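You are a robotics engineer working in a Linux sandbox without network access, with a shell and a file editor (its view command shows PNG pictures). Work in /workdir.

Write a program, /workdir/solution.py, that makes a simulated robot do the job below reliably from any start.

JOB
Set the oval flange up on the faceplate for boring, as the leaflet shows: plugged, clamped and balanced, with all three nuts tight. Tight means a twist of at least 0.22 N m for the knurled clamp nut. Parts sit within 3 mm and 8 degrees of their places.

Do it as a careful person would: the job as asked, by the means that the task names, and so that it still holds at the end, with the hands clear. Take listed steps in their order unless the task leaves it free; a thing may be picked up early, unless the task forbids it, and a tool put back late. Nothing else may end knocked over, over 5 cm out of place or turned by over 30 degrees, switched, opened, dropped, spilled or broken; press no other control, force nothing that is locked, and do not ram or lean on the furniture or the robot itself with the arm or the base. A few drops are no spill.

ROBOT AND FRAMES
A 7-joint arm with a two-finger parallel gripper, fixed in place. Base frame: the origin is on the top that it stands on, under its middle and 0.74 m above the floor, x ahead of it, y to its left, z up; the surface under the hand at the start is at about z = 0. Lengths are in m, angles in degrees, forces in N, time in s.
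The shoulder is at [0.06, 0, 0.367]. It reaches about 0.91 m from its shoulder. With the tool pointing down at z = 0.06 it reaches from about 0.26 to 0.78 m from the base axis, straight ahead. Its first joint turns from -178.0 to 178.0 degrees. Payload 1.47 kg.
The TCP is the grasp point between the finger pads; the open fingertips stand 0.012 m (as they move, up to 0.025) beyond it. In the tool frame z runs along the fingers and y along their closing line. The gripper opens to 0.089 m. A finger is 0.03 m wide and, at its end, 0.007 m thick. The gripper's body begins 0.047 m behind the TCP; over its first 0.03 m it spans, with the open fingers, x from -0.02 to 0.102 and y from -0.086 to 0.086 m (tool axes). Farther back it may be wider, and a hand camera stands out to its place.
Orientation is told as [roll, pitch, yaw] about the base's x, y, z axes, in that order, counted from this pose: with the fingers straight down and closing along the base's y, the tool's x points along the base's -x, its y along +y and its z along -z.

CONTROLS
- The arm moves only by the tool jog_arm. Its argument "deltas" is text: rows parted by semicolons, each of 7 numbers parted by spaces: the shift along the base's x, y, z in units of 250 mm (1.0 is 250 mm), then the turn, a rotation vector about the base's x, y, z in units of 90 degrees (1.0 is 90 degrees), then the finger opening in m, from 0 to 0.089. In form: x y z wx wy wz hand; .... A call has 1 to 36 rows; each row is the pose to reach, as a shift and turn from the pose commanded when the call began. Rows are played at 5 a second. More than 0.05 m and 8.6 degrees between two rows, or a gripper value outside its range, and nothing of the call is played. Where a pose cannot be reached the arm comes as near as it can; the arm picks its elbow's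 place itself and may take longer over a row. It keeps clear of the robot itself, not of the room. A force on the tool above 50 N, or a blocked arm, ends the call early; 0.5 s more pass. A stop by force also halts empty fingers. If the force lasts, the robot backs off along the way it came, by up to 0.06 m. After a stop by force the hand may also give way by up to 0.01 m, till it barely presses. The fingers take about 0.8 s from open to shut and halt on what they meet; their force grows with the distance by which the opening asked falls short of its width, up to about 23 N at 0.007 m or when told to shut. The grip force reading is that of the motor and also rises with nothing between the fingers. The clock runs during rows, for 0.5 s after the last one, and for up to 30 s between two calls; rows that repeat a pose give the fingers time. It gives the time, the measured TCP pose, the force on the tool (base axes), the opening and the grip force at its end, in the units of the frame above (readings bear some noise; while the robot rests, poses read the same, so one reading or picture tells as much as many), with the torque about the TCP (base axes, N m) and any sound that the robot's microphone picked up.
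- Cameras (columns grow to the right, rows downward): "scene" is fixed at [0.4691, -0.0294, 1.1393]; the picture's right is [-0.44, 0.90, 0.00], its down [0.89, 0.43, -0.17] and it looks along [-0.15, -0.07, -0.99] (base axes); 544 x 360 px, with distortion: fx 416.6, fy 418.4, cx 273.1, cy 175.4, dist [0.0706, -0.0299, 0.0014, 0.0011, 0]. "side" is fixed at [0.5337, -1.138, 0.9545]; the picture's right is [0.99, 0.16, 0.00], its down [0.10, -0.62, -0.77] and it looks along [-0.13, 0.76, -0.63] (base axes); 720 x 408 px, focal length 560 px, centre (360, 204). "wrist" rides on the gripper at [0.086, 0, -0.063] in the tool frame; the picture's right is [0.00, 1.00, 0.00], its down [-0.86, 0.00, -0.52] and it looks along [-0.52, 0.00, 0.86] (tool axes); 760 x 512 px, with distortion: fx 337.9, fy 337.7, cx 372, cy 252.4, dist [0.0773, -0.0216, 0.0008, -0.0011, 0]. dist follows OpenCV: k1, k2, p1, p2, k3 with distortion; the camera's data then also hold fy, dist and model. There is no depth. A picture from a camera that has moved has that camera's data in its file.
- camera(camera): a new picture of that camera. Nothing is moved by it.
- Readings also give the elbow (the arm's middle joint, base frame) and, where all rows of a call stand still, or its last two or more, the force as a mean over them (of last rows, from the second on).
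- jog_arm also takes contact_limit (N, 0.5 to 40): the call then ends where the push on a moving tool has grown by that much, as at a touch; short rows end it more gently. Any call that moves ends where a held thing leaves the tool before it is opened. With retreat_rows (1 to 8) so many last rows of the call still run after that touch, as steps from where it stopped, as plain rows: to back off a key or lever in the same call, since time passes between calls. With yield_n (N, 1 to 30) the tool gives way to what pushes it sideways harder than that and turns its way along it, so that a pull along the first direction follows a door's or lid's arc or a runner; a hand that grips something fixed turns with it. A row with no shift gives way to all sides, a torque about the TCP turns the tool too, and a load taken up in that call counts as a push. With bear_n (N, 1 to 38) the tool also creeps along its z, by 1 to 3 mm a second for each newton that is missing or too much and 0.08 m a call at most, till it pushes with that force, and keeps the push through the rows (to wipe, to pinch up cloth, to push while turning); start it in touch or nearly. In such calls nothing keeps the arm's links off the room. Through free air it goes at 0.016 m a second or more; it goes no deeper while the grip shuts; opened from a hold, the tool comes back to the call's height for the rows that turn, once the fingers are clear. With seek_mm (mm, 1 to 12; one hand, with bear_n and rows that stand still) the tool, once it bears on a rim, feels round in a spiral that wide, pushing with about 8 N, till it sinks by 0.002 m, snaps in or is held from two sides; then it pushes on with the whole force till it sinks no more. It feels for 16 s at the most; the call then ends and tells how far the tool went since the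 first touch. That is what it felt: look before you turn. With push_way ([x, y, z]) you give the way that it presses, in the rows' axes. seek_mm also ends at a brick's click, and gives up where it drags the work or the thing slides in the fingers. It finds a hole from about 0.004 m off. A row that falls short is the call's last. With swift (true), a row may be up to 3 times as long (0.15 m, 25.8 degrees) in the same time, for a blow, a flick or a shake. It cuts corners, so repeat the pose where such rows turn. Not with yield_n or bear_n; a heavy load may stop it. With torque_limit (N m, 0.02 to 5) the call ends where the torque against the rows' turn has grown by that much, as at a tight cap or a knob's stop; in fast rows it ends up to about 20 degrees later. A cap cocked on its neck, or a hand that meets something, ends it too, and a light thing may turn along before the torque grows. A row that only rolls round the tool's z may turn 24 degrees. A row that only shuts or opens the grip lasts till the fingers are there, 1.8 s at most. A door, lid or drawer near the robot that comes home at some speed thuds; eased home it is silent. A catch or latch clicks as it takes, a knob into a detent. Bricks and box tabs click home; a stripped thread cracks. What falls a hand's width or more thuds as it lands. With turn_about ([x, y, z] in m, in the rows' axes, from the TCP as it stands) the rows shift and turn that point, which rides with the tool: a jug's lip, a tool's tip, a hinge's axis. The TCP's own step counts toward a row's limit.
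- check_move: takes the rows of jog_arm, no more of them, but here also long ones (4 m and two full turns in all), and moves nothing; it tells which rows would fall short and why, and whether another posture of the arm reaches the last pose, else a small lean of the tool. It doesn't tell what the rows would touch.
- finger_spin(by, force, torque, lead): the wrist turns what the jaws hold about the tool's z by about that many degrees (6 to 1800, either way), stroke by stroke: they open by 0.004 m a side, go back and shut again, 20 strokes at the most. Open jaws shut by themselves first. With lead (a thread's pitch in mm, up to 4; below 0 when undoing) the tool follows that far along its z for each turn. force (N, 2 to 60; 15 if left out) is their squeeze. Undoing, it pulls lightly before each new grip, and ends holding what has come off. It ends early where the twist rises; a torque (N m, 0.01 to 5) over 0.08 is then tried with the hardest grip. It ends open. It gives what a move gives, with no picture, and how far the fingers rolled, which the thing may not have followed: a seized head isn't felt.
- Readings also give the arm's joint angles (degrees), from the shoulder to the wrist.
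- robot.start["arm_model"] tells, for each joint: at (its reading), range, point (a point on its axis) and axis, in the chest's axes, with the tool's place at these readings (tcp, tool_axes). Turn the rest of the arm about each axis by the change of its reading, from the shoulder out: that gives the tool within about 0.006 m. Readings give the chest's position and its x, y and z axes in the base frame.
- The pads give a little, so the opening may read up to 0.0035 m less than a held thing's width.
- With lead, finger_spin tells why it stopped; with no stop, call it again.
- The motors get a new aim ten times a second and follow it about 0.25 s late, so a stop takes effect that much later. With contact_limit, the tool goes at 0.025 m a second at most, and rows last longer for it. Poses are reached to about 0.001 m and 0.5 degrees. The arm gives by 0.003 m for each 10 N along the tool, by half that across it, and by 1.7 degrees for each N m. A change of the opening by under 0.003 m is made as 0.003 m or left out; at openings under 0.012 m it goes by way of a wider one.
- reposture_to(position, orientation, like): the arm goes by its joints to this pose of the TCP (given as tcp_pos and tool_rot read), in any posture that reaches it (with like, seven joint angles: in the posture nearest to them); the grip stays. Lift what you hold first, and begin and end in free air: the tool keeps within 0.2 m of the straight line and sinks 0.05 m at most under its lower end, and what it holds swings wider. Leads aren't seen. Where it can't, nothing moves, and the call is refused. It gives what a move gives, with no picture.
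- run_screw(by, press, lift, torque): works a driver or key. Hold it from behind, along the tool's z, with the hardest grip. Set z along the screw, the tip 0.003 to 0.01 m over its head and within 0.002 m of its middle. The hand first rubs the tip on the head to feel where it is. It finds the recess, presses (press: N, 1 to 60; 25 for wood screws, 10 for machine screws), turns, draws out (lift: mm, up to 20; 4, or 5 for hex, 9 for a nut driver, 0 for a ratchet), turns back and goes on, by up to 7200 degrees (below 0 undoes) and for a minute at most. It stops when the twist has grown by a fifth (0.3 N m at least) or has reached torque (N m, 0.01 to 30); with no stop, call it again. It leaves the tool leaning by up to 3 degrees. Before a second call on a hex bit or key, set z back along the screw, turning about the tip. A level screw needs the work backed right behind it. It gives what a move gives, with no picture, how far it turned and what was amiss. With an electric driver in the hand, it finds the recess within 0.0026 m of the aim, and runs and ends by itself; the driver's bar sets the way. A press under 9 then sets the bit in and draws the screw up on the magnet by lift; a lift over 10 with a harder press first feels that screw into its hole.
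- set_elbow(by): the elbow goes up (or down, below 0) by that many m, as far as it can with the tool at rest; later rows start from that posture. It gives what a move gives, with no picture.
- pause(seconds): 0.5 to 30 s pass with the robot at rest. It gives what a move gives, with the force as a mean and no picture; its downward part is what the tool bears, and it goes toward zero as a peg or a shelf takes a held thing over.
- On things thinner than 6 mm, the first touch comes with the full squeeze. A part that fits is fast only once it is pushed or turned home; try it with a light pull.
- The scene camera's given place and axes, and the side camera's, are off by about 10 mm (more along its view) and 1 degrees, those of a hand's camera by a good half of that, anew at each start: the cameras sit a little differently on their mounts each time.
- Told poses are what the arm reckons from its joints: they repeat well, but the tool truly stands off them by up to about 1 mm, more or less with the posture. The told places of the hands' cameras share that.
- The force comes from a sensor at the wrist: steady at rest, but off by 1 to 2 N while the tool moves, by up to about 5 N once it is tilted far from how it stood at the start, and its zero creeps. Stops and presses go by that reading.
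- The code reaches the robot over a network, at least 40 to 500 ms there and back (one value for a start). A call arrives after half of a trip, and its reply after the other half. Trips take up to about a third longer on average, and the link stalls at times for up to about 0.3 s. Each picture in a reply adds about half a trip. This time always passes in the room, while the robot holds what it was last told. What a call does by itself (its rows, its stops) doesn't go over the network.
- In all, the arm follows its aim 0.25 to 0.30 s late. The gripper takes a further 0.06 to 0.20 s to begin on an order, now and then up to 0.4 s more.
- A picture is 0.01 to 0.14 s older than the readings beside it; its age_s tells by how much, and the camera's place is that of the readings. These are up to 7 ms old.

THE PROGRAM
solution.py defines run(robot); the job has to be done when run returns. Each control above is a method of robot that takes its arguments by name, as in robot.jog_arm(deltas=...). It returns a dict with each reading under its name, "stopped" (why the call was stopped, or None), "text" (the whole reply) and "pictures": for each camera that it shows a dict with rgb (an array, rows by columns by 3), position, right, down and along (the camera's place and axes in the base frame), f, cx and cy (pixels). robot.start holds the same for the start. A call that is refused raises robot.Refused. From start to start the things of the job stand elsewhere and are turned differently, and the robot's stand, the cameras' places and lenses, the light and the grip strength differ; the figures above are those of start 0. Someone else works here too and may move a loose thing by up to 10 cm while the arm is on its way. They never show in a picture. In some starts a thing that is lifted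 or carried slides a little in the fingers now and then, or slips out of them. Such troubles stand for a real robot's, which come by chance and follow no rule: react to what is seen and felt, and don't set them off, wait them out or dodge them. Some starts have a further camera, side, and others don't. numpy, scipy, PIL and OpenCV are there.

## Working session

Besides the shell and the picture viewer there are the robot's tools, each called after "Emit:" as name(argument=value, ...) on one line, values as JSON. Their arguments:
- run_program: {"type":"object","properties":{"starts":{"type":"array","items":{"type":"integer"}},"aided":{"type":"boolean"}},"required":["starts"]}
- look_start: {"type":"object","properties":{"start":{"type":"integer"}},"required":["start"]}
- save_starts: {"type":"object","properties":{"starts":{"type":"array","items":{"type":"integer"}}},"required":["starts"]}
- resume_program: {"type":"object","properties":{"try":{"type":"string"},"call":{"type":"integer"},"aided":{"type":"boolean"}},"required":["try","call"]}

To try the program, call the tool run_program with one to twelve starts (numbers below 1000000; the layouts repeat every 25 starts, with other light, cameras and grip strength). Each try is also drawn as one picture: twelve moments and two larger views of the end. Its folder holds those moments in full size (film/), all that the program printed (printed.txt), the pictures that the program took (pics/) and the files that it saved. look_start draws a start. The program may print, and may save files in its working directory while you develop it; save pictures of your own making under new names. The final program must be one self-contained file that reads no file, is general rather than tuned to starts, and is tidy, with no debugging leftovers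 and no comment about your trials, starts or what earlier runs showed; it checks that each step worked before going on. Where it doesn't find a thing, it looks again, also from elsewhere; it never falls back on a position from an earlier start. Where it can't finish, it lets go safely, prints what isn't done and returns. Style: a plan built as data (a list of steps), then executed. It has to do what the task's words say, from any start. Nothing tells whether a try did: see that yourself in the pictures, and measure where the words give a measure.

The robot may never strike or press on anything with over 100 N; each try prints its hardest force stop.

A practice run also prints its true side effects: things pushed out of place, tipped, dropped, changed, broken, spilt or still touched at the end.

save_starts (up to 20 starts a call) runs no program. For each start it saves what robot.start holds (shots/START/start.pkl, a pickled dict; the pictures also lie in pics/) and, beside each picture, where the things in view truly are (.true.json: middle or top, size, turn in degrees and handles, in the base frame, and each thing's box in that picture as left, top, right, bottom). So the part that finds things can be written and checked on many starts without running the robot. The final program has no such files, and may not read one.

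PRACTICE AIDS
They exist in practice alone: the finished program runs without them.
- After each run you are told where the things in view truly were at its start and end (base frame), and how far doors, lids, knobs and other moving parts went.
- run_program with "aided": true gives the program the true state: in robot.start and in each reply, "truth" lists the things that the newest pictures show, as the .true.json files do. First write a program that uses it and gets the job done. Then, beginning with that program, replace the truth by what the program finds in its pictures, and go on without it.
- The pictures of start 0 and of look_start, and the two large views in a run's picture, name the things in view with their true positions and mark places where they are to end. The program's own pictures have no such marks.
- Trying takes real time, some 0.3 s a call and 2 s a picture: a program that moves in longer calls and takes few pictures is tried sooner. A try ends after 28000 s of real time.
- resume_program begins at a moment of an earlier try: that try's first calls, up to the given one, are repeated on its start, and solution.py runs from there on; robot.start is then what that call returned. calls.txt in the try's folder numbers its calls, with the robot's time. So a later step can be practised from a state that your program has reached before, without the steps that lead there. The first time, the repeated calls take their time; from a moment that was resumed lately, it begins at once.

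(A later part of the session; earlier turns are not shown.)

```bash
cd /workdir/dev; cat src/b_view.py
```

```text
# ---------------------------------------------------------------- pictures

# Each colour as a tolerance and a track through log(red / green), log(green / blue), from shine
# to shade, taken against the faceplate's grey.
COLOURS = {
    'steel': (0.075, [(-0.18, -0.18), (-0.06, -0.08)]),
    'black': (0.075, [(-0.14, -0.18), (-0.05, -0.1)]),
    'copper': (0.08, [(0.3, 0.36), (0.42, 0.5), (0.62, 0.95)]),
    'brass': (0.11, [(-0.15, 0.35), (0.1, 0.55), (0.3, 1.0)]),
    'red': (0.14, [(0.42, 0.0), (0.75, 0.22), (0.88, 0.6)]),
    'green': (0.16, [(-0.35, 0.1), (-0.8, 0.42), (-0.55, 0.68)]),
    'blue': (0.1, [(-0.27, -0.3), (-0.58, -0.47)]),
    'pine': (0.04, [(0.1, 0.21), (0.14, 0.29), (0.2, 0.42)]),
    'bench': (0.06, [(0.14, 0.12), (0.23, 0.26)]),
}
METALS = ('steel', 'copper', 'brass')


class View:
    """A picture with its camera; `trim` takes the told place of the camera to the true one."""

    def __init__(self, picture, trim=np.eye(4), neutral=np.zeros(2)):
        self.rgb = np.asarray(picture['rgb'])[..., :3].astype(np.float32)
        self.focal = np.array([picture['f'], picture.get('fy', picture['f'])])
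        self.centre = np.array([picture['cx'], picture['cy']])
        self.dist = np.array(picture.get('dist', np.zeros(5)), float)
        self.told = np.eye(4)
        self.told[:3, :3] = Rotation.from_matrix(
            np.array([picture['right'], picture['down'], picture['along']]).T).as_matrix()
        self.told[:3, 3] = picture['position']
        self.T = self.told @ trim
        self.neutral = neutral
        self.screens = []
        self.colour_maps = {}

    @property
    def eye(self):
        return self.T[:3, 3]

    def project(self, points, T=None):
        T = self.T if T is None else T
        local = (np.asarray(points) - T[:3, 3]) @ T[:3, :3]
        x, y = np.moveaxis(local[..., :2] / np.maximum(local[..., 2:], 1e-3), -1, 0)
        k1, k2, p1, p2, k3 = self.dist
        r2 = np.minimum(x * x + y * y, 2.5)
        gain = 1 + r2 * (k1 + r2 * (k2 + r2 * k3))
        bent = np.stack([x * gain + 2 * p1 * x * y + p2 * (r2 + 2 * x * x),
                         y * gain + 2 * p2 * x * y + p1 * (r2 + 2 * y * y)], -1)
        return bent * self.focal + self.centre

    def frames(self, uv, margin=3):
        height, width = self.rgb.shape[:2]
        return ((uv >= margin) & (uv < np.array([width, height]) - margin)).all(-1)

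    def sees(self, points):
        """Which points lie in the picture and behind none of the things that screen it."""
        seen = self.frames(self.project(points))
        for screen in self.screens:
            if seen.any():
                seen[seen] = ~screen.hides(points[seen], self.eye)
        return seen

    def sample(self, image, uv):
        flat = np.clip(uv, -10, 2000).astype(np.float32).reshape(-1, uv.shape[-2], 2)
        return cv2.remap(image, flat, None, cv2.INTER_LINEAR).reshape(uv.shape[:-1] + image.shape[2:])

    def pixel_size(self, point):
        return (point - self.eye) @ self.T[:3, 2] / self.focal[0]

    @cached_property
    def grey(self):
        return cv2.GaussianBlur(self.rgb.mean(2), (0, 0), 0.7)

    @cached_property
    def slopes(self):
        """Gradients of brightness and of two colour differences, relative to the local brightness."""
        red, green, blue = cv2.split(self.rgb)
        layers = [self.grey] + [cv2.GaussianBlur(layer, (0, 0), 1.1) for layer in
                                (1.2 * (red - blue), 2.0 * green - red - blue)]
        layers = cv2.merge(layers)
        level = cv2.GaussianBlur(self.grey, (0, 0), 3)[..., None] + 30
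        return [cv2.Sobel(layers, cv2.CV_32F, dx, 1 - dx, scale=1 / 8) / level for dx in (1, 0)]

    @cached_property
    def grain(self):
        """The gradient that noise and texture alone give."""
        gx, gy = self.slopes
        return float(np.sqrt(np.median((gx * gx + gy * gy).sum(2)))) + 0.002

    @cached_property
    def edges(self):
        """Each pixel's edge direction as a doubled angle; its length nears 1 on a clear edge."""
        gx, gy = self.slopes
        power = (gx * gx + gy * gy).sum(2) + (2 * self.grain) ** 2
        return cv2.merge([(gx * gx - gy * gy).sum(2) / power, 2 * (gx * gy).sum(2) / power])

    @cached_property
    def chroma(self):
        red, green, blue = cv2.split(np.log(cv2.GaussianBlur(self.rgb, (0, 0), 1.0) + 6))
        return cv2.merge([red - green, green - blue])

    def likeness(self, colour):
        """How like that colour each pixel is, from 0 to 1; glare passes for any metal."""
        if colour not in self.colour_maps:
            tolerance, track = COLOURS[colour]
            chart = np.ones((512, 512), np.uint8)
            cv2.polylines(chart, [(256 + 200 * (track + self.neutral)).astype(np.int32)], False, 0)
            chart = np.exp(-(cv2.distanceTransform(chart, cv2.DIST_L2, 5) / 200 / tolerance) ** 2)
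            glare = (self.rgb[..., 0] > 245) * np.float32(0.6 * (colour in METALS))
            self.colour_maps[colour] = np.maximum(self.sample(chart, 256 + 200 * self.chroma), glare)
        return self.colour_maps[colour]

    def agreement(self, uv, normals):
        """How well the picture has edges at these pixels that lie across these normals."""
        doubled = np.stack([normals[..., 0] ** 2 - normals[..., 1] ** 2, 2 * normals.prod(-1)], -1)
        return (self.sample(self.edges, uv) * doubled).sum(-1)

    def normals(self, points, across, along):
        """The picture's normals of edges that run along `along`, pointing the way of `across`."""
        uv = self.project(points)
        tangent = self.project(points + 1e-4 * along) - uv
        normal = tangent[:, ::-1] * (1, -1) / (np.linalg.norm(tangent, axis=1, keepdims=True) + 1e-12)
        return normal * np.sign(((self.project(points + 1e-4 * across) - uv) * normal).sum(1, keepdims=True))


def crest(response, offsets, least, reach):
    """Per row, the offset of the strongest peak near zero, and whether there is one."""
    inner = response[:, 1:-1]
    peaks = (inner >= response[:, :-2]) & (inner > response[:, 2:]) & (inner > least)
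    best = (peaks * inner * np.exp(-(offsets[1:-1] / reach) ** 2)).argmax(1)
    rows = np.arange(len(best))
    before, here, after = (response[rows, best + k] for k in range(3))
    fine = 0.5 * (before - after) / np.minimum(before - 2 * here + after, -1e-9)
    return offsets[best + 1] + np.clip(fine, -1, 1) * (offsets[1] - offsets[0]), peaks.any(1)


def outline(thing, view, count=110):
    """The visible edges of a thing: points in its own frame, and their normals in the picture."""
    shape, T = thing.shape, thing.T
    eye = apply(inverse(T), view.eye)
    loops = []
    for solid in shape.solids:
        uv = view.project(apply(T, solid.corners))
        loops.append((solid, solid.corners[cv2.convexHull(uv.astype(np.float32), returnPoints=False)[:, 0]]))
    for x, radius, low, high in shape.bores:
        for z, side in ((high, 1), (low, -1)):
            ray = eye - np.array([x, 0, z]) * MM
            if side * ray[2] > 0.3 * np.linalg.norm(ray):
                rim = at_height(circle(radius, x, 24), z) * MM
                owner = min(shape.solids, key=lambda s: (rim @ s.planes[:, :3].T + s.planes[:, 3]).max())
                loops.append((owner, rim))
    rings = [np.vstack([loop, loop[:1]]) for _, loop in loops]
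    runs = [np.diff(view.project(apply(T, ring)), axis=0) for ring in rings]
    lengths = [np.r_[0, np.linalg.norm(run, axis=1).cumsum()] + 1e-9 * np.arange(len(run) + 1) for run in runs]
    spacing = max(sum(length[-1] for length in lengths) / count, 1.0)
    points, normals = [], []
    for (owner, _), ring, run, length in zip(loops, rings, runs, lengths):
        stations = np.arange(spacing / 2, length[-1], spacing)
        index = np.searchsorted(length, stations) - 1
        span = np.diff(length)[index, None]
        here = ring[index] + (ring[index + 1] - ring[index]) * (stations[:, None] - length[index, None]) / span
        free = np.ones(len(here), bool)
        for solid in shape.solids:
            if solid is not owner and len(here):
                free &= ~solid.blocks(here, eye)
        points.append(here[free])
        normals.append((run[index, ::-1] * (1, -1) / span)[free])
    return np.vstack(points), np.vstack(normals)


def visible_outline(thing, view):
    """The part of the outline that the view shows, and what share of the whole that is."""
    points, normals = outline(thing, view)
    seen = view.sees(apply(thing.T, points))
    return points[seen], normals[seen], seen.sum() / max(len(seen), 1)


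def match(thing, view):
    """How well the outline lies on edges, from 0 to 1; an outline that is mostly hidden counts less."""
    points, normals, share = visible_outline(thing, view)
    if len(points) < 8:
        return 0.0
    agreement = view.agreement(view.project(apply(thing.T, points)), normals)
    return float(agreement.mean() * min(1, share / 0.6))


def slide(thing, view, reach, axes=np.eye(3)[:2]):
    """The thing, shifted along two axes by up to `reach` to where its outline matches best."""
    points, normals, share = visible_outline(thing, view)
    if len(points) < 8:
        return Thing(thing.shape, thing.T)
    points = apply(thing.T, points)
    uv = view.project(points)
    rates = np.array([view.project(points + axis * MM) - uv for axis in axes]) / MM
    steps = np.linspace(-reach, reach, 2 * int(min(reach / view.pixel_size(thing.middle) / 1.3, 14) + 1) + 1)
    shifts = np.stack(np.meshgrid(steps, steps), -1).reshape(-1, 2)
    scores = view.agreement(uv + np.tensordot(shifts, rates, 1), normals).mean(1) * min(1, share / 0.6)
    best = scores.argmax()
    return Thing(thing.shape, pose(shifts[best] @ axes) @ thing.T, float(scores[best]))


def refine(thing, views, play, frame=np.eye(4), reaches=(3.0, 2.0, 1.3)):
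    """Fits a thing's outline to the edges of some views.

    `play` tells how far it may be off: three shifts in mm and three turns in degrees, along the
    axes of `frame` and about the thing's middle.
    """
    scale = np.r_[np.array(play[:3]) * MM, np.radians(play[3:])]
    pivot = frame.copy()
    pivot[:3, 3] = thing.middle
    local = inverse(pivot) @ thing.T
    state = np.zeros(6)
    for reach in reaches:
        now = Thing(thing.shape, pivot @ nudge(state * scale) @ local)
        moved = [pivot @ nudge((state + 0.01 * unit) * scale) @ local for unit in np.eye(6)]
        rates, gaps = [np.zeros((0, 6))], [np.zeros(0)]
        for view in views:
            points, normals, _ = visible_outline(now, view)
            if len(points) < 8:
                continue
            uv = view.project(apply(now.T, points))
            offsets = np.arange(-reach - 0.5, reach + 0.6, 0.5)
            line = uv[:, None] + offsets[:, None] * normals[:, None]
            gx, gy = (view.sample(slope, line) for slope in view.slopes)
            steepness = np.linalg.norm(gx * normals[:, :1, None] + gy * normals[:, 1:, None], axis=2)
            gap, found = crest(steepness, offsets, 2 * view.grain, reach)
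            rate = [((view.project(apply(T, points)) - uv) * normals).sum(1) / 0.01 for T in moved]
            rates.append(np.array(rate).T[found])
            gaps.append(gap[found])
        rates, gaps, step = np.vstack(rates), np.concatenate(gaps), np.zeros(6)
        for softness in (reach, reach / 2, 0.5):
            weighted = rates.T * 0.3 / (1 + ((gaps - rates @ step) / softness) ** 2)
            step = np.linalg.solve(weighted @ rates + np.eye(6), weighted @ gaps - state)
        state = state + step
    result = Thing(thing.shape, pivot @ nudge(state * scale) @ local)
    result.score = float(np.mean([match(result, view) for view in views]))
    return result


# ---------------------------------------------------------------- the faceplate

def top_view(view, image, xs, ys, z):
    """An image of the view, laid flat on a level grid; and the grid's points."""
    grid = np.stack(np.broadcast_arrays(xs[None], ys[:, None], z), -1)
    return view.sample(image, view.project(grid)), grid


def spot_faceplate(view, near=(0.35, 0.0), reach=0.7):
    """A score and the rough pose of the faceplate, from the pattern of its dark slots and holes."""
    span = np.arange(-reach, reach, 2.5 * MM)
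    flat, grid = top_view(view, view.grey, near[0] + span, near[1] + span, FACE_HEIGHT)
    flat = np.log(flat + 15)
    dark = np.minimum(cv2.morphologyEx(flat, cv2.MORPH_BLACKHAT, np.ones((11, 11), np.uint8)), 0.6)
    dark = cv2.GaussianBlur(dark, (0, 0), 1)
    fine = np.zeros((425, 425), np.float32)
    for angle in (180, 125, -125):
        u, v = towards(angle)[:2], towards(angle + 90)[:2]
        corners = np.array([36 * u + 5 * v, 96 * u + 5 * v, 96 * u - 5 * v, 36 * u - 5 * v])
        cv2.fillConvexPoly(fine, (212 + 2 * corners).round().astype(np.int32), 1)
    for x, y, r in ((0, 0, 9), (80, 0, 9), (40, 17, 5), (40, -17, 5), (40, 74, 5), (40, -74, 5)):
        cv2.circle(fine, (212 + 2 * x, 212 + 2 * y), 2 * r, 0.7, -1)
    pattern = cv2.GaussianBlur(cv2.resize(fine, (85, 85), interpolation=cv2.INTER_AREA), (0, 0), 1)
    inside = (np.hypot(*(np.indices(pattern.shape) - 42)) < 41).astype(np.float32)
    mean, power = (cv2.filter2D(layer, -1, inside / inside.sum()) for layer in (dark, dark * dark))
    spread = np.sqrt((abs(power - mean * mean) + 4e-4) * inside.sum())
    best = (-1.0, None)
    for yaw in range(0, 360, 4):
        turned = cv2.warpAffine(pattern, cv2.getRotationMatrix2D((42, 42), -yaw, 1), (85, 85))
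        turned = (turned - turned[inside > 0].mean()) * inside
        _, score, _, (column, row) = cv2.minMaxLoc(cv2.filter2D(dark, -1, turned / np.linalg.norm(turned)) / spread)
        if score > best[0]:
            best = (score, pose(grid[row, column], yaw))
    return best


def find_marks(view, plate, reach):
    """Where the view shows the faceplate's marks: their points, pixels and normals."""
    points = apply(plate, MARKS)
    across = MARKS_ACROSS @ plate[:3, :3].T
    normals = view.normals(points, across, np.cross(UP, across))
    uv = view.project(points)
    offsets = np.arange(-reach - 2, reach + 2.1, 0.25)
    line = uv[:, None] + offsets[:, None] * normals[:, None]
    grey = map_coordinates(view.grey, [line[..., 1], line[..., 0]], order=3, mode='nearest') + 10
    rise = (grey[:, 10:-6] - grey[:, 6:-10]) / grey.mean(1, keepdims=True)
    dip = (grey[:, 14:-2] + grey[:, 2:-14]) / (2 * grey[:, 8:-8]) - 1
    gap, found = crest(np.where(MARK_IS_LINE[:, None], dip / 0.025, rise / 0.07), offsets[8:-8], 1, 2 * reach)
    found &= view.sees(points + UP * 0.3 * MM)
    return MARKS[found], (uv + gap[:, None] * normals)[found], normals[found]


def locate_faceplate(view, plate, reaches=(3, 1.5), lean=1e-4):
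    """The faceplate's pose as this view shows it, and the number of marks that agree with it."""
    for reach in reaches:
        marks, pixels, normals = find_marks(view, plate, reach)

        def misfit(x):
            seen = view.project(apply(plate @ nudge(x), marks))
            return np.r_[((seen - pixels) * normals).sum(1), x / (0.01, 0.01, 0.01, lean, lean, 0.1)]

        fit = least_squares(misfit, np.zeros(6), x_scale=MM, loss='soft_l1', f_scale=0.3, ftol=1e-3)
        plate = plate @ nudge(fit.x)
    return plate, int((abs(fit.fun[:-6]) < 0.6).sum())


def calibrate(views, near):
    """The camera's trim and the faceplate's pose that suit all views best; None if too few show it."""
    sightings = []
    for view in views:
        if view.sees(apply(near, MARKS) + UP * MM).mean() > 0.7:
            _, rough = spot_faceplate(view, near[:2, 3], 0.17)
            for depth in (0, 0.018, -0.018):
                seen, count = locate_faceplate(view, pose(depth * view.T[:3, 2]) @ rough, (8, 4, 2), lean=0.03)
                if count > 0.55 * len(MARKS):
                    sightings.append((view, seen))
                    break
    if len(sightings) < 4:
        return None
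    found = [(view, *find_marks(view, seen, 1.5)) for view, seen in sightings]
    near = sightings[0][1]

    def unpack(x):
        return nudge(x[:6]), pose(x[6:9], np.degrees(x[9]))

    def misfit(x):
        trim, plate = unpack(x)
        gaps = [((view.project(apply(plate, marks), view.told @ trim) - pixels) * normals).sum(1)
                for view, marks, pixels, normals in found]
        return np.r_[0.05 * np.concatenate(gaps), x[:6] / np.repeat([0.1, 0.2], 3), (x[8] - FACE_HEIGHT) / (0.7 * MM)]

    x = least_squares(misfit, np.r_[np.zeros(6), near[:3, 3], np.radians(heading(near[:, 0]))], x_scale=MM).x
    fit = least_squares(misfit, x, x_scale=MM, loss='soft_l1', f_scale=0.05)
    return unpack(fit.x) if np.median(abs(fit.fun)) < 0.05 else None
```

```bash
cd /workdir/dev; cat src/c_hand.py src/c_room.py src/d_arm.py
```

```text
# ---------------------------------------------------------------- the hand and its room

SHOULDER = np.array([0.06, 0.0, 0.367])
FLIP = np.diag([-1.0, 1.0, -1.0, 1.0])
CAMERA_AT = np.array([0.086, 0.0, -0.063])
WIDEST = 0.089
RELEASE = 0.006
BOX_MARGINS = np.array([0, 0, 0, 0, 1, 1, 3, 3, 5]) * MM


def azimuth(point):
    return heading(point - SHOULDER)


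@dataclass(frozen=True, eq=False)
class Aim:
    """A pose of the tool with its closing line level; a positive pitch raises the camera's side."""
    at: np.ndarray
    yaw: float
    pitch: float = 0.0

    @staticmethod
    def of(T, near=0.0):
        """The aim nearest to a 4x4 tool pose, with its yaw counted near that one."""
        return Aim(T[:3, 3].copy(), near + wrap(heading(T[:3, 1]) - 90 - near), heading((-T[2, 2], T[2, 0])))

    @cached_property
    def T(self):
        return pose(self.at, self.yaw, self.pitch) @ FLIP

    @cached_property
    def wrist(self):
        """The middle of the arm's wrist, which is set off from the tool's axis towards the shoulder."""
        axis = self.T[:3, 2]
        back = self.at - 0.247 * axis
        side = SHOULDER + 0.25 * UP - back
        side -= (side @ axis) * axis
        return back + 0.076 * side / np.linalg.norm(side)

    @cached_property
    def stretch(self):
        return np.linalg.norm(self.wrist - SHOULDER)

    @property
    def in_reach(self):
        return 0.15 < self.stretch < 0.644 and apart(self.wrist, SHOULDER) > 0.12

    @property
    def cost(self):
        """A cost that grows with the lean, and towards the limits of the reach and of the wrist's turn."""
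        spare = min(self.twist, 360 - self.twist) - abs(self.pitch * np.sin(np.radians(self.twist)))
        if not self.in_reach or spare < 15:
            return np.inf
        return (3 * np.exp((self.stretch - 0.644) / 0.015) + 3 * np.exp((0.15 - self.stretch) / 0.04)
                + 6 * np.exp(-spare / 25) + (self.pitch / 35) ** 2)

    def shifted(self, shift):
        return Aim(self.at + shift, self.yaw, self.pitch)

    def backed(self, distance):
        return self.shifted(-distance * self.T[:3, 2])

    def turn_from(self, other):
        return np.hypot(self.yaw - other.yaw, self.pitch - other.pitch)

    @property
    def twist(self):
        """The yaw against the way from the shoulder, 0 to 360; the wrist's end stops are at both ends."""
        return (self.yaw - azimuth(self.at)) % 360

    def wound(self):
        """The same pose, with the yaw counted as the wrist has to turn."""
        return Aim(self.at, azimuth(self.at) + self.twist, self.pitch)


def overhead(turn, reach, z, yaw, pitch=0.0):
    """An aim by its turn about the shoulder and its reach from there."""
    return Aim(SHOULDER * (1, 1, 0) + reach * towards(turn) + z * UP, yaw, pitch)


def spaced(waypoints, step, turn):
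    """Poses along the waypoints after the first, at most so far and so many degrees apart."""
    aims = []
    for a, b in zip(waypoints, waypoints[1:]):
        count = int(np.ceil(max(np.linalg.norm(b.at - a.at) / step, b.turn_from(a) / turn) - 1e-6))
        aims += [Aim(a.at + (b.at - a.at) * s, a.yaw + (b.yaw - a.yaw) * s, a.pitch + (b.pitch - a.pitch) * s)
                 for s in np.linspace(0, 1, count + 1)[1:]]
    return aims


def tip_reach(opening):
    """How far the fingertips stand beyond the TCP; they swing on links of 55 mm."""
    return np.sqrt(0.055 ** 2 - (opening / 2 - 0.009) ** 2) - 0.030


@cache
def hand_boxes(opening):
    """The hand as boxes in the tool frame, by their two corners; the fingers' boxes come first."""
    inner, tip = opening / 2 / MM, tip_reach(opening) / MM
    boxes = []
    for half_width, thickness, low, high in ((15, 7, tip - 17, tip), (15, 12.5, tip - 42, tip - 17),
                                             (17, 24, tip - 62, tip - 41)):
        boxes += [((-half_width, inner, low), (half_width, inner + thickness, high)),
                  ((-half_width, -inner - thickness, low), (half_width, -inner, high))]
    span = max(inner + 42, 62)
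    boxes += [((-20, -span, -100), (20, span, -47)), ((20, -25, -140), (105, 25, -72)),
              ((-45, -55, -300), (45, 55, -77))]
    return np.array(boxes) * MM


def finger_shape(opening):
    """The fingers, their links and the gripper's body, a little swollen, as they screen the hand camera."""
    inner, tip = opening / 2 / MM, tip_reach(opening) / MM
    solids = [block(*box.T) for box in hand_boxes(opening)[[0, 1, 2, 3, 6]] / MM + [[-1, -0.5, 0], [1, 0.5, 1.5]]]
    link = [(inner, tip - 42), (inner + 14, tip - 42), (0.5 * inner + 40, -47), (5, -47)]
    return Shape('fingers', solids + [Solid([(x, side * y, z) for x in (-18, 18) for y, z in link]) for side in (1, -1)])


def gaze(target, distance, yaw, pitch):
    """The pose from which the hand camera has the target in view above the fingers, at that distance."""
    axes = Aim(np.zeros(3), yaw, pitch).T[:3, :3]
    return Aim(target - axes @ (CAMERA_AT + distance * np.array([-0.42, 0, 0.907])), yaw, pitch).wound()


LEVELS = (0, 0.13, 0.16, 0.2, 0.26, 0.34)


def carried(held, aim):
    """A thing that is given in the tool's frame, at this pose of the tool."""
    return Thing(held.shape, aim.T @ held.T, held.score)


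def in_hand(thing, aim):
    return Thing(thing.shape, inverse(aim.T) @ thing.T, thing.score)


class Room:
    """The things around the hand, as obstacles and as screens."""

    def __init__(self, things):
        self.things = things
        self.points = np.vstack([thing.skin for thing in things]).astype(np.float32)
        self.tree, self.cells = cKDTree(self.points), {}
        self.leaflet = cKDTree(np.vstack([thing.skin for thing in things if thing.shape is SHEET] + [-UP]))

    def around(self, point):
        """The obstacles' points within the fingers' range of about that point."""
        cell = tuple((point / 0.02).round())
        if cell not in self.cells:
            self.cells[cell] = self.points[self.tree.query_ball_point(0.02 * np.array(cell), 0.11)]
        return self.cells[cell]

    def clearance(self, aim, opening):
        """The least gap around the hand, up to 1 cm. It counts threefold ahead of the tips, which feel their way."""
        boxes = hand_boxes(round(opening, 4))
        centres, halves = boxes.mean(1), (boxes[:, 1] - boxes[:, 0]) / 2
        axes, at = aim.T[:3, :3].astype(np.float32), aim.at.astype(np.float32)
        gaps = centres @ axes[2] + at[2] - halves @ abs(axes[2])
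        gaps[:2] *= 3
        for group in (slice(0, 2), slice(2, 6), slice(6, 9)):
            if (gaps - BOX_MARGINS).min() <= 0:
                return 0.0
            points = self.around(aim.at) if group.start < 6 else self.points[(self.points - at) @ axes[:, 2] < -0.035]
            local = (points - at) @ axes
            near = local[((local > boxes[group, 0].min(0) - 0.015) & (local < boxes[group, 1].max(0) + 0.015)).all(1)]
            if len(near):
                outside = np.maximum(abs(near[:, None] - centres[group]) - halves[group], 0)
                outside[..., 2] *= 3 if group.start == 0 else 1
                gaps[group] = np.minimum(gaps[group], np.sqrt((outside * outside).sum(2).min(0)))
        forearm = aim.wrist + np.outer((0, 0.2, 0.4), SHOULDER + 0.15 * UP - aim.wrist)
        heel = apply(aim.T, (-0.076 * np.sign(aim.pitch), 0, -0.247))
        return min((gaps - BOX_MARGINS).min(), self.leaflet.query(forearm, distance_upper_bound=0.1)[0].min() - 0.08,
                   self.tree.query(heel, distance_upper_bound=0.08)[0] - 0.06 if abs(aim.pitch) > 35 else 1, 0.01)

    def gap(self, thing):
        """The least gap between a thing and the obstacles, up to 1 cm."""
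        return min(self.tree.query(thing.skin[::2], distance_upper_bound=0.01)[0].min(), 0.01)

    def hidden(self, points, aim):
        """The share of the points that the hand camera cannot see from this pose of the tool."""
        eye = apply(aim.T, CAMERA_AT)
        return np.any([thing.hides(points, eye) for thing in self.things], axis=0).mean()

    def passes(self, aims, opening, held, margin):
        """Whether the hand, with what it holds, keeps that margin and its reach at all these poses."""
        return all(aim.in_reach and self.clearance(aim, opening) >= margin
                   and (held is None or self.gap(carried(held, aim)) >= margin) for aim in aims)

    def route(self, start, goal, opening, held):
        """The lowest clear way between two poses in free air, or None."""
        count = int(max(np.linalg.norm(goal.at - start.at) / 0.035, goal.turn_from(start) / 7)) + 2
        shares = np.linspace(0, 1, count + 1)
        turns, radii, slope, twists, pitches = np.linspace(
            *[(azimuth(end.at), apart(end.at, SHOULDER), end.at[2], end.yaw - azimuth(end.at), end.pitch)
              for end in (start, goal)], count + 1).T
        bow = np.minimum(1, 3 * np.minimum(shares, 1 - shares))
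        tracks = [np.linspace(start.at, goal.at, count + 1)]
        tracks += [SHOULDER + np.array([r * towards(turn) for r, turn in zip(reach, turns)])
                   for reach in (radii, radii + (0.36 - radii) * bow)]
        margin = 0.8 * min(min(self.clearance(end, opening), self.gap(carried(held, end)) if held else 1)
                           for end in (start, goal))
        for margin, height, lean, rise, track in product((margin, min(margin, 2.5 * MM)), LEVELS, (1, 1 - bow), (1, bow), tracks):
            places = np.c_[track[:, :2], slope + rise * np.maximum(height - slope, 0)]
            way = [Aim(at, azimuth(at) + twist, pitch) for at, twist, pitch in zip(places, twists, pitches * lean)]
            way = spaced([start] + way + [goal], 0.044, 8) or [goal]
            probes = way[::-3] + spaced([start] + way, 0.02, 8)
            if min(apart(at, SHOULDER) for at in places) > 0.09 and self.passes(probes, opening, held, margin):
                return way
        return None

    def vantages(self, target, count):
        """Poses from which the hand camera sees the bench around a place, each from another side."""
        around = target + at_height(circle(0.05, count=8), 0.012)
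        aims = [gaze(target, distance, azimuth(target) + twist, pitch) for distance, twist, pitch in
                product((0.26, 0.33), range(60, 301, 30), (-20, -5, 10, 25, 40))]
        costs = {aim: aim.cost - (aim.pitch / 35) ** 2 + ((aim.pitch - 15) / 30) ** 2 + 4 * aim.at[2]
                 + 4 * self.hidden(around, aim) for aim in aims if aim.at[2] > 0.14 and self.passes([aim], 0, None, 0.009)}
        chosen = []
        for aim in sorted(costs, key=costs.get):
            eye = apply(aim.T, CAMERA_AT)
            if len(chosen) < count and all(apart(eye, apply(other.T, CAMERA_AT)) > 0.09 for other in chosen):
                chosen.append(aim)
        return sorted(chosen, key=lambda aim: aim.twist)


# ---------------------------------------------------------------- grasps

PITCHES = (0, 10, -10, 20, -20, 30, -30, 38, -38, 45, -45, 52)
APPROACH = 0.085
ABOVE = 0.012


@dataclass
class Seat:
    """Where a part is to go, and how far it slides straight down to get there.

    On the bench it may face any way, unless it lies. A nut on its stud has to be on the tool's axis.
    """
    thing: Thing
    slides: float
    on_bench: bool = False

    @property
    def hover(self):
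        return UP * (self.slides + ABOVE)

    @property
    def drops(self):
        """The heights from which the part may be let go: once it is guided, or when it is to lie anyway."""
        guided = self.slides > 0.01 and not self.on_bench and self.thing.shape is not NUT
        most = min(self.slides - 6.5 * MM, 0.013) if guided or not self.thing.upright else MM
        return np.arange(0, most, 2.5 * MM)

    def poses(self, held):
        """The poses of the tool, its closing line level, that put the held part on the seat."""
        shape, T = self.thing.shape, self.thing.T
        if shape is NUT and not self.on_bench and (held.T[2, 2] > -0.9985 or abs(held.middle[0]) > 2 * MM):
            return []
        flips = [np.eye(4), pose(UP * shape.height, 180, 180)][:1 + shape.two_faced]
        turns = np.arange(0, 360, 15 if self.on_bench or not shape.period else shape.period)
        if not self.thing.upright:
            turns = np.arange(-60, 61, 15)
        aims = []
        for flip in flips:
            tool = flip @ inverse(held.T)
            spins = [0] if shape.period else [side - heading(tool[:3, 1]) for side in (90, 270)[:2 - self.thing.upright]]
            for spin, turn in product(spins, turns):
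                there = pose(self.thing.middle, turn) @ pose(-self.thing.middle) @ T @ pose(yaw=spin) @ tool
                aim = Aim.of(there)
                if abs(there[2, 1]) < 0.1 and abs(aim.pitch) < 56:
                    aims.append(aim.wound())
        return aims


def squeeze_cost(gap):
    return np.inf if gap < 0.7 * MM else max(0, 5 * MM / gap - 1)


def placing(room, seat, held, yaw):
    """The cheapest clear way to seat the held part: its cost, the tool's pose, and how far above that it lets go."""
    best = (np.inf, None, 0)
    opening = held.shape.width + RELEASE
    options = [(aim.cost + abs(aim.yaw - yaw) / 300 + 500 * drop, aim, drop)
               for aim, drop in product(seat.poses(held), seat.drops)]
    for cost, aim, drop in sorted(options, key=lambda option: option[0]):
        if cost > best[0] - 0.3 or cost == np.inf:
            break
        low = aim.shifted(UP * drop)
        cost += squeeze_cost(room.clearance(low, opening))
        free = [low.shifted(seat.hover * share) for share in (0.3, 0.6, 1)] + [low.backed(0.03), low.backed(0.06)]
        if cost < best[0] and room.passes(free, opening, None, 0.7 * MM):
            best = (cost, aim, drop)
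    return best


@cache
def grips(band, slant):
    """Places for the middle of a part's band on the pads, as (cost, across, depth from the fingertips).

    `slant` is the angle between the part's axis and the fingers.
    """
    length = band[1] - band[0]
    along, across = np.outer(towards(slant)[:2], np.linspace(-0.5, 0.5, 21) * length)
    usual = max(length / 2 - 1.5, 3.5)
    options = []
    for offset, depth in product((0, 3, -3, 6, -6, 9, -9), {usual + 3, usual, max(usual - 2.5, 1), 1, -2}):
        touch = ((abs(offset + across) < 14) & (along < depth)).mean() * length
        bite = depth - along.min()
        if touch > 3.4 and bite > 3:
            options.append((1.5 * (min(length, 10) / touch) ** 2 + (offset / 7) ** 2 + 0.15 * abs(depth - usual) + 4 / bite,
                            offset * MM, depth * MM))
    return options


def grasps(thing):
    """The poses of the tool in which the fingers close on the thing, each with a cost; cheapest first."""
    shape = thing.shape
    centre = apply(thing.T, UP * np.mean(shape.band) * MM)
    if shape is STRAP or not thing.standing:
        yaws = heading(thing.T[:3, 0 if thing.standing else 2]) + np.array([0, 180])
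    else:
        yaws = np.arange(0, 360, 10)
    options = []
    for yaw, pitch in product(yaws, PITCHES):
        axes = Aim(centre, yaw, pitch).T[:3, :3]
        plain = Aim(centre - axes[:, 2] * tip_reach(shape.width), yaw, pitch).wound()
        axis, strain = axes.T @ thing.T[:3, 2], plain.cost
        options += [(cost + strain, plain, axes @ (-offset, 0, depth))
                    for cost, offset, depth in grips(shape.band, round(heading((axis[2], axis[0])))) if strain < np.inf]
    for cost, plain, shift in sorted(options, key=lambda option: option[0]):
        yield cost, plain.shifted(shift)


def way_out(room, thing, aim):
    """Waypoints that lift the thing off what it stands in, and then clear: up, back, or from under an overhang."""
    held, foot = in_hand(thing, aim), thing.skin[:, 2].min()
    core = apply(thing.T, (7 * MM * (thing.shape is STRAP), 0, 0))
    inside = room.points[np.hypot(*(room.points - core)[:, :2].T) < 6 * MM, 2]
    free = aim.shifted(UP * (np.max(inside[inside < foot + 0.055], initial=foot) - foot + 4 * MM))
    ways = [[free, free.backed(APPROACH)], [free, free.shifted(UP * 0.05)],
            [free, free.backed(0.05), free.backed(0.05).shifted(UP * 0.025)]]
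    for turn in range(0, 360, 45):
        aside = free.shifted(0.014 * towards(aim.yaw + turn))
        ways.append([free, aside, aside.shifted(UP * 0.05)])
    best = (MM, None)
    for way in ways:
        aims = spaced(way, 0.01, 10)
        if room.passes([free] + aims, thing.shape.width, None, 0.5 * MM):
            gap = min(room.gap(carried(held, step)) for step in aims)
            best = max(best, (gap, way), key=lambda option: option[0])
        if best[0] > 3.5 * MM:
            break
    return best[1]


@dataclass
class Grasp:
    """A way to take a thing: the tool's pose and opening, and the way out."""
    cost: float
    thing: Thing
    aim: Aim
    opening: float
    way_out: list

    @property
    def hover(self):
        return self.aim.backed(0.045 / np.cos(np.radians(min(abs(self.aim.pitch), 45))))


def plan_grasp(room, thing, seat, limit, shunned):
    """The best way below a cost limit to take the thing so that it can go on the seat, or None."""
    best, placings, width = None, {}, thing.shape.width
    for cost, aim in grasps(thing):
        if cost > limit:
            break
        if any(aim.turn_from(other) < 15 and apart(aim.at, other.at) < 0.03 for other in shunned):
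            continue
        held = in_hand(thing, aim)
        key = (*(held.T[:3, 3] / MM).round(), *(50 * held.T[:3, 2]).round(), *(50 * held.T[:3, 0] * bool(thing.shape.period)).round())
        if placings.get(key, 0) + cost > limit:
            continue
        tight, opening = min((squeeze_cost(room.clearance(aim, width + slack)) + extra, width + slack)
                             for slack, extra in ((0.012, 0), (0.006, 1)))
        if cost + tight > limit:
            continue
        if key not in placings:
            placings[key] = placing(room, seat, held, aim.yaw)[0]
        grasp = Grasp(cost + tight + placings[key], thing, aim, opening, [])
        if grasp.cost < limit:
            grasp.cost += 8 * room.hidden(apply(thing.T, thing.shape.solids[0].corners[::10]), grasp.hover) ** 2
        if (grasp.cost < limit and room.passes([aim], width, None, 0.7 * MM)
                and room.passes(spaced([aim, aim.backed(APPROACH)], 0.02, 10), opening, None, 0.7 * MM)):
            grasp.way_out = way_out(room, thing, aim)
            if grasp.way_out:
                best, limit = grasp, grasp.cost - 0.5
    return best


# ---------------------------------------------------------------- the arm

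class Trouble(Exception):
    """A step did not go as it should and may be tried again; `lost` is where its part was last known."""

    def __init__(self, message, lost=None):
        super().__init__(message)
        self.lost = lost


class GiveUp(Exception):
    """The job cannot be finished."""


class Arm:
    """Moves the tool and takes pictures; keeps track of the commanded pose and opening."""

    def __init__(self, robot):
        self.robot = robot
        self.reading = robot.start
        self.opening = min(robot.start['grip_width'], WIDEST)
        self.trim, self.neutral = np.eye(4), np.zeros(2)
        self.mounts = []
        self.take_bearings(self.measured)

    @property
    def width(self):
        return self.reading['grip_width']

    @property
    def measured(self):
        T = pose(self.reading['tcp_pos'])
        T[:3, :3] = Rotation.from_euler('xyz', self.reading['tool_rot'], degrees=True).as_matrix()
        return T @ FLIP

    @property
    def contorted(self):
        """Whether the elbow has swung far out of the arm's plane."""
        return abs(self.reading['joint angles'][2]) > 30

    def holds(self, shape):
        return -4 * MM < self.width - shape.width < 2.5 * MM

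    def take_bearings(self, T):
        """Counts further moves from this pose, with the yaw wound as the wrist's joints are."""
        joints = self.reading['joint angles']
        near = 180 + azimuth(T[:3, 3]) - joints[6] - joints[4] * np.cos(np.radians(joints[5]))
        self.T, self.aim = T, Aim.of(T, near)

    def rows(self, aims, opening):
        """The poses as the text of a call; the turns run on past a half turn."""
        rows, last = [], np.zeros(3)
        for aim in aims:
            turn = Rotation.from_matrix(aim.T[:3, :3] @ self.T[:3, :3].T).as_rotvec(degrees=True)
            if np.linalg.norm(turn - last) > 180:
                turn *= 1 - 360 / np.linalg.norm(turn)
            rows.append(' '.join(f'{value:.5f}' for value in (*(aim.at - self.T[:3, 3]) / 0.25, *turn / 90, opening)))
            last = turn
        return ';'.join(rows)

    def jog(self, aims, opening=None, **options):
        """Plays one call of rows; tells whether it ran to its end."""
        self.opening = self.opening if opening is None else float(np.clip(opening, 0, WIDEST))
        self.reading = self.robot.jog_arm(deltas=self.rows(aims, self.opening), **options)
        missed = np.linalg.norm(self.measured[:3, 3] - aims[-1].at) > 5 * MM
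        if self.reading['stopped'] or missed or {'bear_n', 'yield_n'} & set(options):
            self.take_bearings(self.measured)
            return False
        self.T, self.aim = aims[-1].T, aims[-1]
        return True

    def follow(self, waypoints, opening=None, step=0.045, **options):
        """Goes through the waypoints; tells whether nothing stopped the arm."""
        aims = spaced([self.aim] + list(waypoints), step, 8.0) + [waypoints[-1]]
        while aims:
            count = 1
            while count < min(len(aims), 36) and aims[count].turn_from(self.aim) < 130:
                count += 1
            if not self.jog(aims[:count], opening, **options):
                return False
            aims = aims[count:]
        return True

    def grip(self, opening):
        self.jog([self.aim] * 2, opening)

    def falls_short(self, waypoints):
        """Whether the robot says that it cannot follow these waypoints."""
        aims = waypoints[:-3:len(waypoints) // 30 + 1] + waypoints[-3:]
        try:
            return 'would fall short' in self.robot.check_move(deltas=self.rows(aims, self.opening))['text']
        except self.robot.Refused:
            return True

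    def spin(self, **options):
        self.reading = self.robot.finger_spin(**options)
        self.opening = self.width
        self.take_bearings(self.measured)

    def straighten(self, aim):
        """Goes by the joints to this pose, with the elbow up and the wrist wound as the aim is."""
        like = [azimuth(aim.at), -10, 0, 128, 0, 61, 180 - aim.twist]
        with suppress(self.robot.Refused):
            self.reading = self.robot.reposture_to(position=aim.at.tolist(), like=like,
                                                   orientation=[0, aim.pitch, wrap(aim.yaw)])
            self.take_bearings(self.measured)

    def look(self):
        """A view from the hand camera. Its told place is steadier than the readings, so moves count from it."""
        view = View(self.robot.camera(camera='wrist')['pictures']['wrist'], self.trim, self.neutral)
        self.mounts.append(inverse(self.measured) @ view.told)
        mount = np.mean(self.mounts, axis=0)
        mount[:3, :3] = Rotation.from_matrix(mount[:3, :3]).as_matrix()
        self.take_bearings(view.told @ inverse(mount))
        view.screens = [Thing(finger_shape(self.width), self.T)]
        return view
```

```bash
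cd /workdir/dev; cat wrap.py dbg.py lg.sh rv.py ed.py build.sh; ls
```

```text
def _d(x):
    if isinstance(x, Aim): return 'Aim(%s y%.0f tw%.0f p%.1f)' % (_f(x.at * 1000), x.yaw, x.twist, x.pitch)
    if isinstance(x, Thing): return '%s(%s z%s y%.0f s%.2f)' % (x.shape.name.split()[-1], _f(x.middle * 1000), np.round(x.T[:3, 2], 2).tolist(), heading(x.T[:3, 0]), x.score)
    if isinstance(x, Grasp): return 'Grasp(%.1f %s %s o%.0f)' % (x.cost, _d(x.thing), _d(x.aim), x.opening * 1000)
    if isinstance(x, Step): return x.what
    if isinstance(x, Seat): return 'seat' + ('B' if x.on_bench else '')
    if isinstance(x, (float, np.floating)): return '%.1fmm' % (x * 1000)
    if isinstance(x, np.ndarray): return _f(x * 1000)
    if isinstance(x, (View, list, Search)): return ''
    return str(x)
def _wrap(cls, name, after=None):
    f = getattr(cls, name)
    def g(self, *a):
        t0 = time.process_time()
        try: r = f(self, *a)
        except Exception as e:
            log('!', name, *map(_d, a), type(e).__name__, e); raise
        log('>', name, *map(_d, a), '=', _d(r), after(self, *a) if after else '', 'cpu%.0f' % (time.process_time() - t0) if time.process_time() - t0 > 2 else '')
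        return r
    setattr(cls, name, g)
for _n in ('choose', 'recognise', 'line_up', 'lower', 'feel_in', 'put_down', 'screw_down', 'recover', 'do', 'comb', 'search', 'survey'):
    _wrap(Job, _n)
_wrap(Job, 'fetch', lambda s, *a: _d(s.held))
_wrap(Job, 'measure_hold', lambda s, *a: _d(s.held))
def _seen(s, step, views):
    t = s.bench.seat(step).thing
    return _d(t) + _d(judge(refine(t, views, (1.5, 1.5, 1.5, 1, 1, 2 if t.shape.period else 0.01)), views))
_wrap(Job, 'sits', _seen)
_wrap(Bench, 'update', lambda s, *a: ' '.join('%s%.0f%s' % (t.shape.name.split()[-1][:3], t.score * 100, '' if t.upright else '*') for t in s.loose) + ' lacking ' + str([x.name for x in s.lacking()]))
_run = run
def run(robot):
    spy = Spy(robot)
    try: _run(spy)
    except Exception:
        log(traceback.format_exc()); print('CRASH', traceback.format_exc()[-300:])
    import resource
    log('END real', time.time() - spy.t0, 'cpu', time.process_time(), 'rss', resource.getrusage(0).ru_maxrss // 1000, spy.real)
_ST = []
def _dump(job, tag):
    b = job.bench; pk = lambda t: (t.shape.name, t.T, t.score)
    _ST.append(dict(tag=tag, pic=job.robot.pic, T=job.arm.T, yaw=job.arm.aim.yaw, width=job.arm.width, held=job.held and pk(job.held), trim=job.arm.trim, neutral=job.arm.neutral, plate=b.plate,
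        bare=b.bare, furniture=[pk(t) for t in b.furniture], loose=[pk(t) for t in b.loose], fitted=[PLAN.index(s) for s in b.fitted]))
    pickle.dump(_ST, open('states.pkl', 'wb'))
_look = Job.look
def _look2(self):
    v = _look(self); _dump(self, 'look'); return v
Job.look = _look2


# ---- debug
import pickle, os, time, traceback
_LOG = open('log.txt', 'w')
def _f(x):
    if isinstance(x, (float, np.floating)): return '%.2f' % x if abs(x) > 0.1 else '%.3f' % x
    if isinstance(x, np.ndarray): return '[' + ' '.join('%.1f' % v for v in x.ravel()) + ']'
    return str(x)
def log(*a): print(*map(_f, a), file=_LOG, flush=True)
class Spy:
    def __init__(s, r): s.r = r; s.start = r.start; s.Refused = r.Refused; s.n = 0; s.pic = 0; s.real = {}; s.t0 = time.time()
    def __getattr__(s, name):
        def call(**k):
            t0 = time.time()
            try: out = getattr(s.r, name)(**k)
            except Exception as e: log('  #', s.n, name, 'REFUSED', e); raise
            s.n += 1; s.real[name] = s.real.get(name, 0) + time.time() - t0
            opt = {a: b for a, b in k.items() if a not in ('deltas', 'position', 'orientation', 'like', 'camera')}
            if name == 'camera': s.pic += 1; log('  #', s.n, 'pic', s.pic)
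            elif name == 'check_move': log('  #', s.n, name, out['text'][:150])
            else:
                head = ' | '.join(l for l in out['text'].split('\n') if l.split(':')[0] not in ('time_s', 'tcp_pos', 'tool_rot', 'ft_force', 'torque', 'grip_width', 'gripper_force', 'joint angles', 'elbow', 'chest position', 'chest axes'))
                log('  #', s.n, name[:3], k.get('deltas', '').count(';') + 1, opt or '', 't%.0f' % out['time_s'], np.array(out['tcp_pos']) * 1000, 'F', np.array(out['ft_force']), 'w%.1f' % (out['grip_width'] * 1000), 'q', *['%.0f' % q for q in out['joint angles']], 'Tz%.2f' % out['torque'][2], head)
            return out
        return call
#!/bin/bash
# lg.sh run from to : compact log lines
sed -n "$2,$3p" /workdir/runs/$1/log.txt | sed -E "s/ \| stops so far: [^|]*//; s/stops so far: [^|]*//; s/mean force: [^|]*//; s/ Tz-?0\.0[0-9]//; s/\{'contact_limit': ([0-9]+)\}/cl\1/; s/check_move every row.*/chk ok/I; s/(\| )?joints allow[^]]*]//; s/the force on the tool changed by as much as was asked.*/touch/; s/  +/ /g" | cut -c1-${4:-230}
from t15 import *
import re,os
def load_run(run):
    """views by pic number (1-based, as in log), trim, plate"""
    P=geo.pics(run)[1:]; f=f'/tmp/cal_{run}.pkl'
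    if not os.path.exists(f):
        V=[View(p) for p in P[:10]]
        for v in V: v.screens=[Thing(finger_shape(0),v.told@inverse(MOUNT0))]
        rough=spot_faceplate(V[6])[1]; pickle.dump(calibrate(V,rough),open(f,'wb'))
    trim,plate=pickle.load(open(f,'rb'))
    W={};w=0
    for l in open(f'/workdir/runs/{run}/log.txt'):
        m=re.search(r' w([\d.]+) q',l)
        if m: w=float(m.group(1))/1000
        m=re.search(r'# \d+ pic (\d+)',l)
        if m: W[int(m.group(1))]=w
    ring=apply(plate,at_height(circle(0.07),MM)); V=[View(p,trim) for p in P[6:10]]
    neutral=np.median(np.vstack([v.sample(v.chroma,v.project(ring))[v.sees(ring)] for v in V]),0)
    def view(k):
        v=View(P[k-1],trim,neutral); v.screens=[Thing(finger_shape(W[k]),v.told@inverse(MOUNT0)),Thing(FACEPLATE,plate),Thing(STUD_SHAPES,plate)]; return v
    return view,plate
def crop(v,things,r=70,k=3,gain=1.5,at=None):
    c=v.project(things[0].middle if at is None else at); x0,y0=int(c[0]-r),int(c[1]-r); pad=np.pad(v.rgb,((400,400),(400,400),(0,0)))
    im=cv2.resize(np.clip(pad[y0+400:y0+400+2*r,x0+400:x0+400+2*r]*gain,0,255).astype(np.uint8),None,fx=k,fy=k,interpolation=cv2.INTER_CUBIC)
    for t,col in zip(things,((0,255,0),(255,0,255),(0,255,255))):
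        pts,_,_=visible_outline(t,v)
        for u in (v.project(apply(t.T,pts))-(x0,y0)+.5)*k: cv2.circle(im,tuple(int(x) for x in u),1,col,-1)
    return im
def sub(f,a,b):
    f='/workdir/dev/src/'+f; s=open(f).read(); assert s.count(a)==1,(f,a,s.count(a)); open(f,'w').write(s.replace(a,b))
#!/bin/bash
cd /workdir/dev; cat src/*.py > sol.py
if [ -n "$1" ]; then cat sol.py "$@" > ../solution.py; else cp sol.py ../solution.py; fi
base.py
bench0.pkl
bench1.pkl
bench10.pkl
bench11.pkl
bench2.pkl
bench3.pkl
bench4.pkl
bench5.pkl
bench6.pkl
bench7.pkl
bench8.pkl
bench9.pkl
build.sh
cal0.pkl
cal0.py
cal1.pkl
cal1.py
cals.pkl
col.py
cols.pkl
dbg.py
ed.py
exp2.py
exp3.py
exp4.py
exp5.py
exp_survey.py
geo.py
lg.sh
o1.txt
o2.txt
plates.pkl
prof.py
rv.py
sol.py
spots.pkl
src
t1.py
t10.py
t11.py
t12.py
t13.py
t14.py
t15.py
t16.py
t17.py
t18.py
t19.py
t2.py
t3.py
t4.py
t5.py
t6.py
t7.py
t8.py
t9.py
tr.py
wrap.py
```

```bash
cd /workdir/runs; for r in 014_start75 014_start78 014_start57; do tail -n 2 $r/log.txt | cut -c1-200; cat $r/printed.txt | tail -3; done; for r in 76 79 82 83 59 80 85 53; do tail -n 1 014_start$r/log.txt | cut -c1-250; done; grep -n '^!' 014_start80/log.txt | cut -c1-200 | head; ls 014_start80
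```

```text
  # 21 jog 17  t38 [386.3 -81.5 209.8] F [0.1 -0.1 0.0] w0.0 q -38 -16 24 153 10 42 -124 Tz0.00 joints allow a turn about the tool's z of: [340.0, -50.0]
  # 22 pic 10
  # 21 jog 17  t46 [495.7 -110.9 208.7] F [0.5 -0.4 0.4] w0.0 q -45 7 31 131 -6 43 -114 Tz0.00 joints allow a turn about the tool's z of: [290.0, -60.0]
  # 22 pic 10
  # 21 jog 17  t47 [476.7 -67.5 209.9] F [-0.1 0.0 0.2] w0.0 q -95 36 89 133 -45 56 -84 Tz-0.01 joints allow a turn about the tool's z of: [290.0, -100.0]
  # 22 pic 10
END real 1710.16 cpu 70.39 rss 549 {'jog_arm': 630.8911118507385, 'reposture_to': 2.6796813011169434, 'camera': 145.51575374603271, 'check_move': 64.16369891166687, 'finger_spin': 656.7663989067078}
END real 1769.60 cpu 69.69 rss 550 {'jog_arm': 696.7485823631287, 'reposture_to': 3.4126901626586914, 'camera': 136.7658977508545, 'check_move': 59.50895857810974, 'finger_spin': 750.8347775936127}
END real 1653.72 cpu 76.69 rss 602 {'jog_arm': 574.6340706348419, 'reposture_to': 4.893916130065918, 'camera': 134.40878868103027, 'check_move': 63.51617693901062, 'finger_spin': 660.115038394928}
END real 1523.20 cpu 57.60 rss 544 {'jog_arm': 470.93629121780396, 'reposture_to': 2.6908974647521973, 'camera': 143.17026615142822, 'check_move': 43.81675052642822, 'finger_spin': 693.9689936637878}
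END real 2055.06 cpu 63.51 rss 586 {'jog_arm': 635.6217494010925, 'reposture_to': 3.5104568004608154, 'camera': 122.09586119651794, 'check_move': 59.67968988418579, 'finger_spin': 1036.9236388206482}
END real 3019.11 cpu 166.34 rss 596 {'jog_arm': 1871.5426545143127, 'reposture_to': 22.47848129272461, 'camera': 555.0580818653107, 'check_move': 356.1158080101013}
END real 1037.20 cpu 169.45 rss 574 {'jog_arm': 466.0394949913025, 'reposture_to': 6.040505409240723, 'camera': 118.60945296287537, 'check_move': 211.5254294872284}
END real 942.43 cpu 108.07 rss 560 {'jog_arm': 418.0909004211426, 'reposture_to': 15.287966966629028, 'camera': 101.34459209442139, 'check_move': 112.85343289375305}
547:! fetch weight washer Trouble no clamp washer can be reached
655:! fetch weight washer Trouble no clamp washer can be reached
763:! fetch weight washer Trouble no clamp washer can be reached
871:! fetch weight washer Trouble no clamp washer can be reached
979:! fetch weight washer Trouble no clamp washer can be reached
1087:! fetch weight washer Trouble no clamp washer can be reached
1195:! fetch weight washer Trouble no clamp washer can be reached
1303:! fetch weight washer Trouble no clamp washer can be reached
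1411:! fetch weight washer Trouble no clamp washer can be reached
1519:! fetch weight washer Trouble no clamp washer can be reached
calls.txt
film
film.png
log.txt
pics
printed.txt
solution.py
states.pkl
```

```bash
cd /workdir/dev; cat ../runs/014_start80/printed.txt | head -5; grep -n '^> do' ../runs/014_start80/log.txt | cut -c1-80; grep -n 'Bench\|> update' ../runs/014_start80/log.txt | head -3 | cut -c1-300
```

```text
first clamp washer: the clamp washer does not sit right
weight washer: no clamp washer can be reached
weight washer: no clamp washer can be reached
weight washer: no clamp washer can be reached
weight washer: no clamp washer can be reached
47:> do centre bush = None  cpu7
69:> do outer bush = None  cpu5
91:> do first rest button = None  
114:> do second rest button = None  cpu9
136:> do flange = None  
158:> do centre plug = None  
189:> do outer plug = None  
211:> do first heel post = None  
233:> do second heel post = None  cpu2
256:> do first strap = None  
278:> do second strap = None  
300:> do large weight = None  cpu3
322:> do small weight = None  
420:> do first clamp washer = None  cpu12
442:> do second clamp washer = None  
23:> update  = None bus83 bus79 but86 but79 fla82 plu82 plu79 pos67 pos66 cla93 cla91 wei97 wei97 was90 was87 was84 nut88 nut87 nut84 lacking [] cpu9
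361:> update  = None was84 was80 nut90 nut87 nut84 lacking ['clamp washer'] 
369:> update  = None was78 was77 nut90 nut90 nut87 lacking ['clamp washer'] 
```

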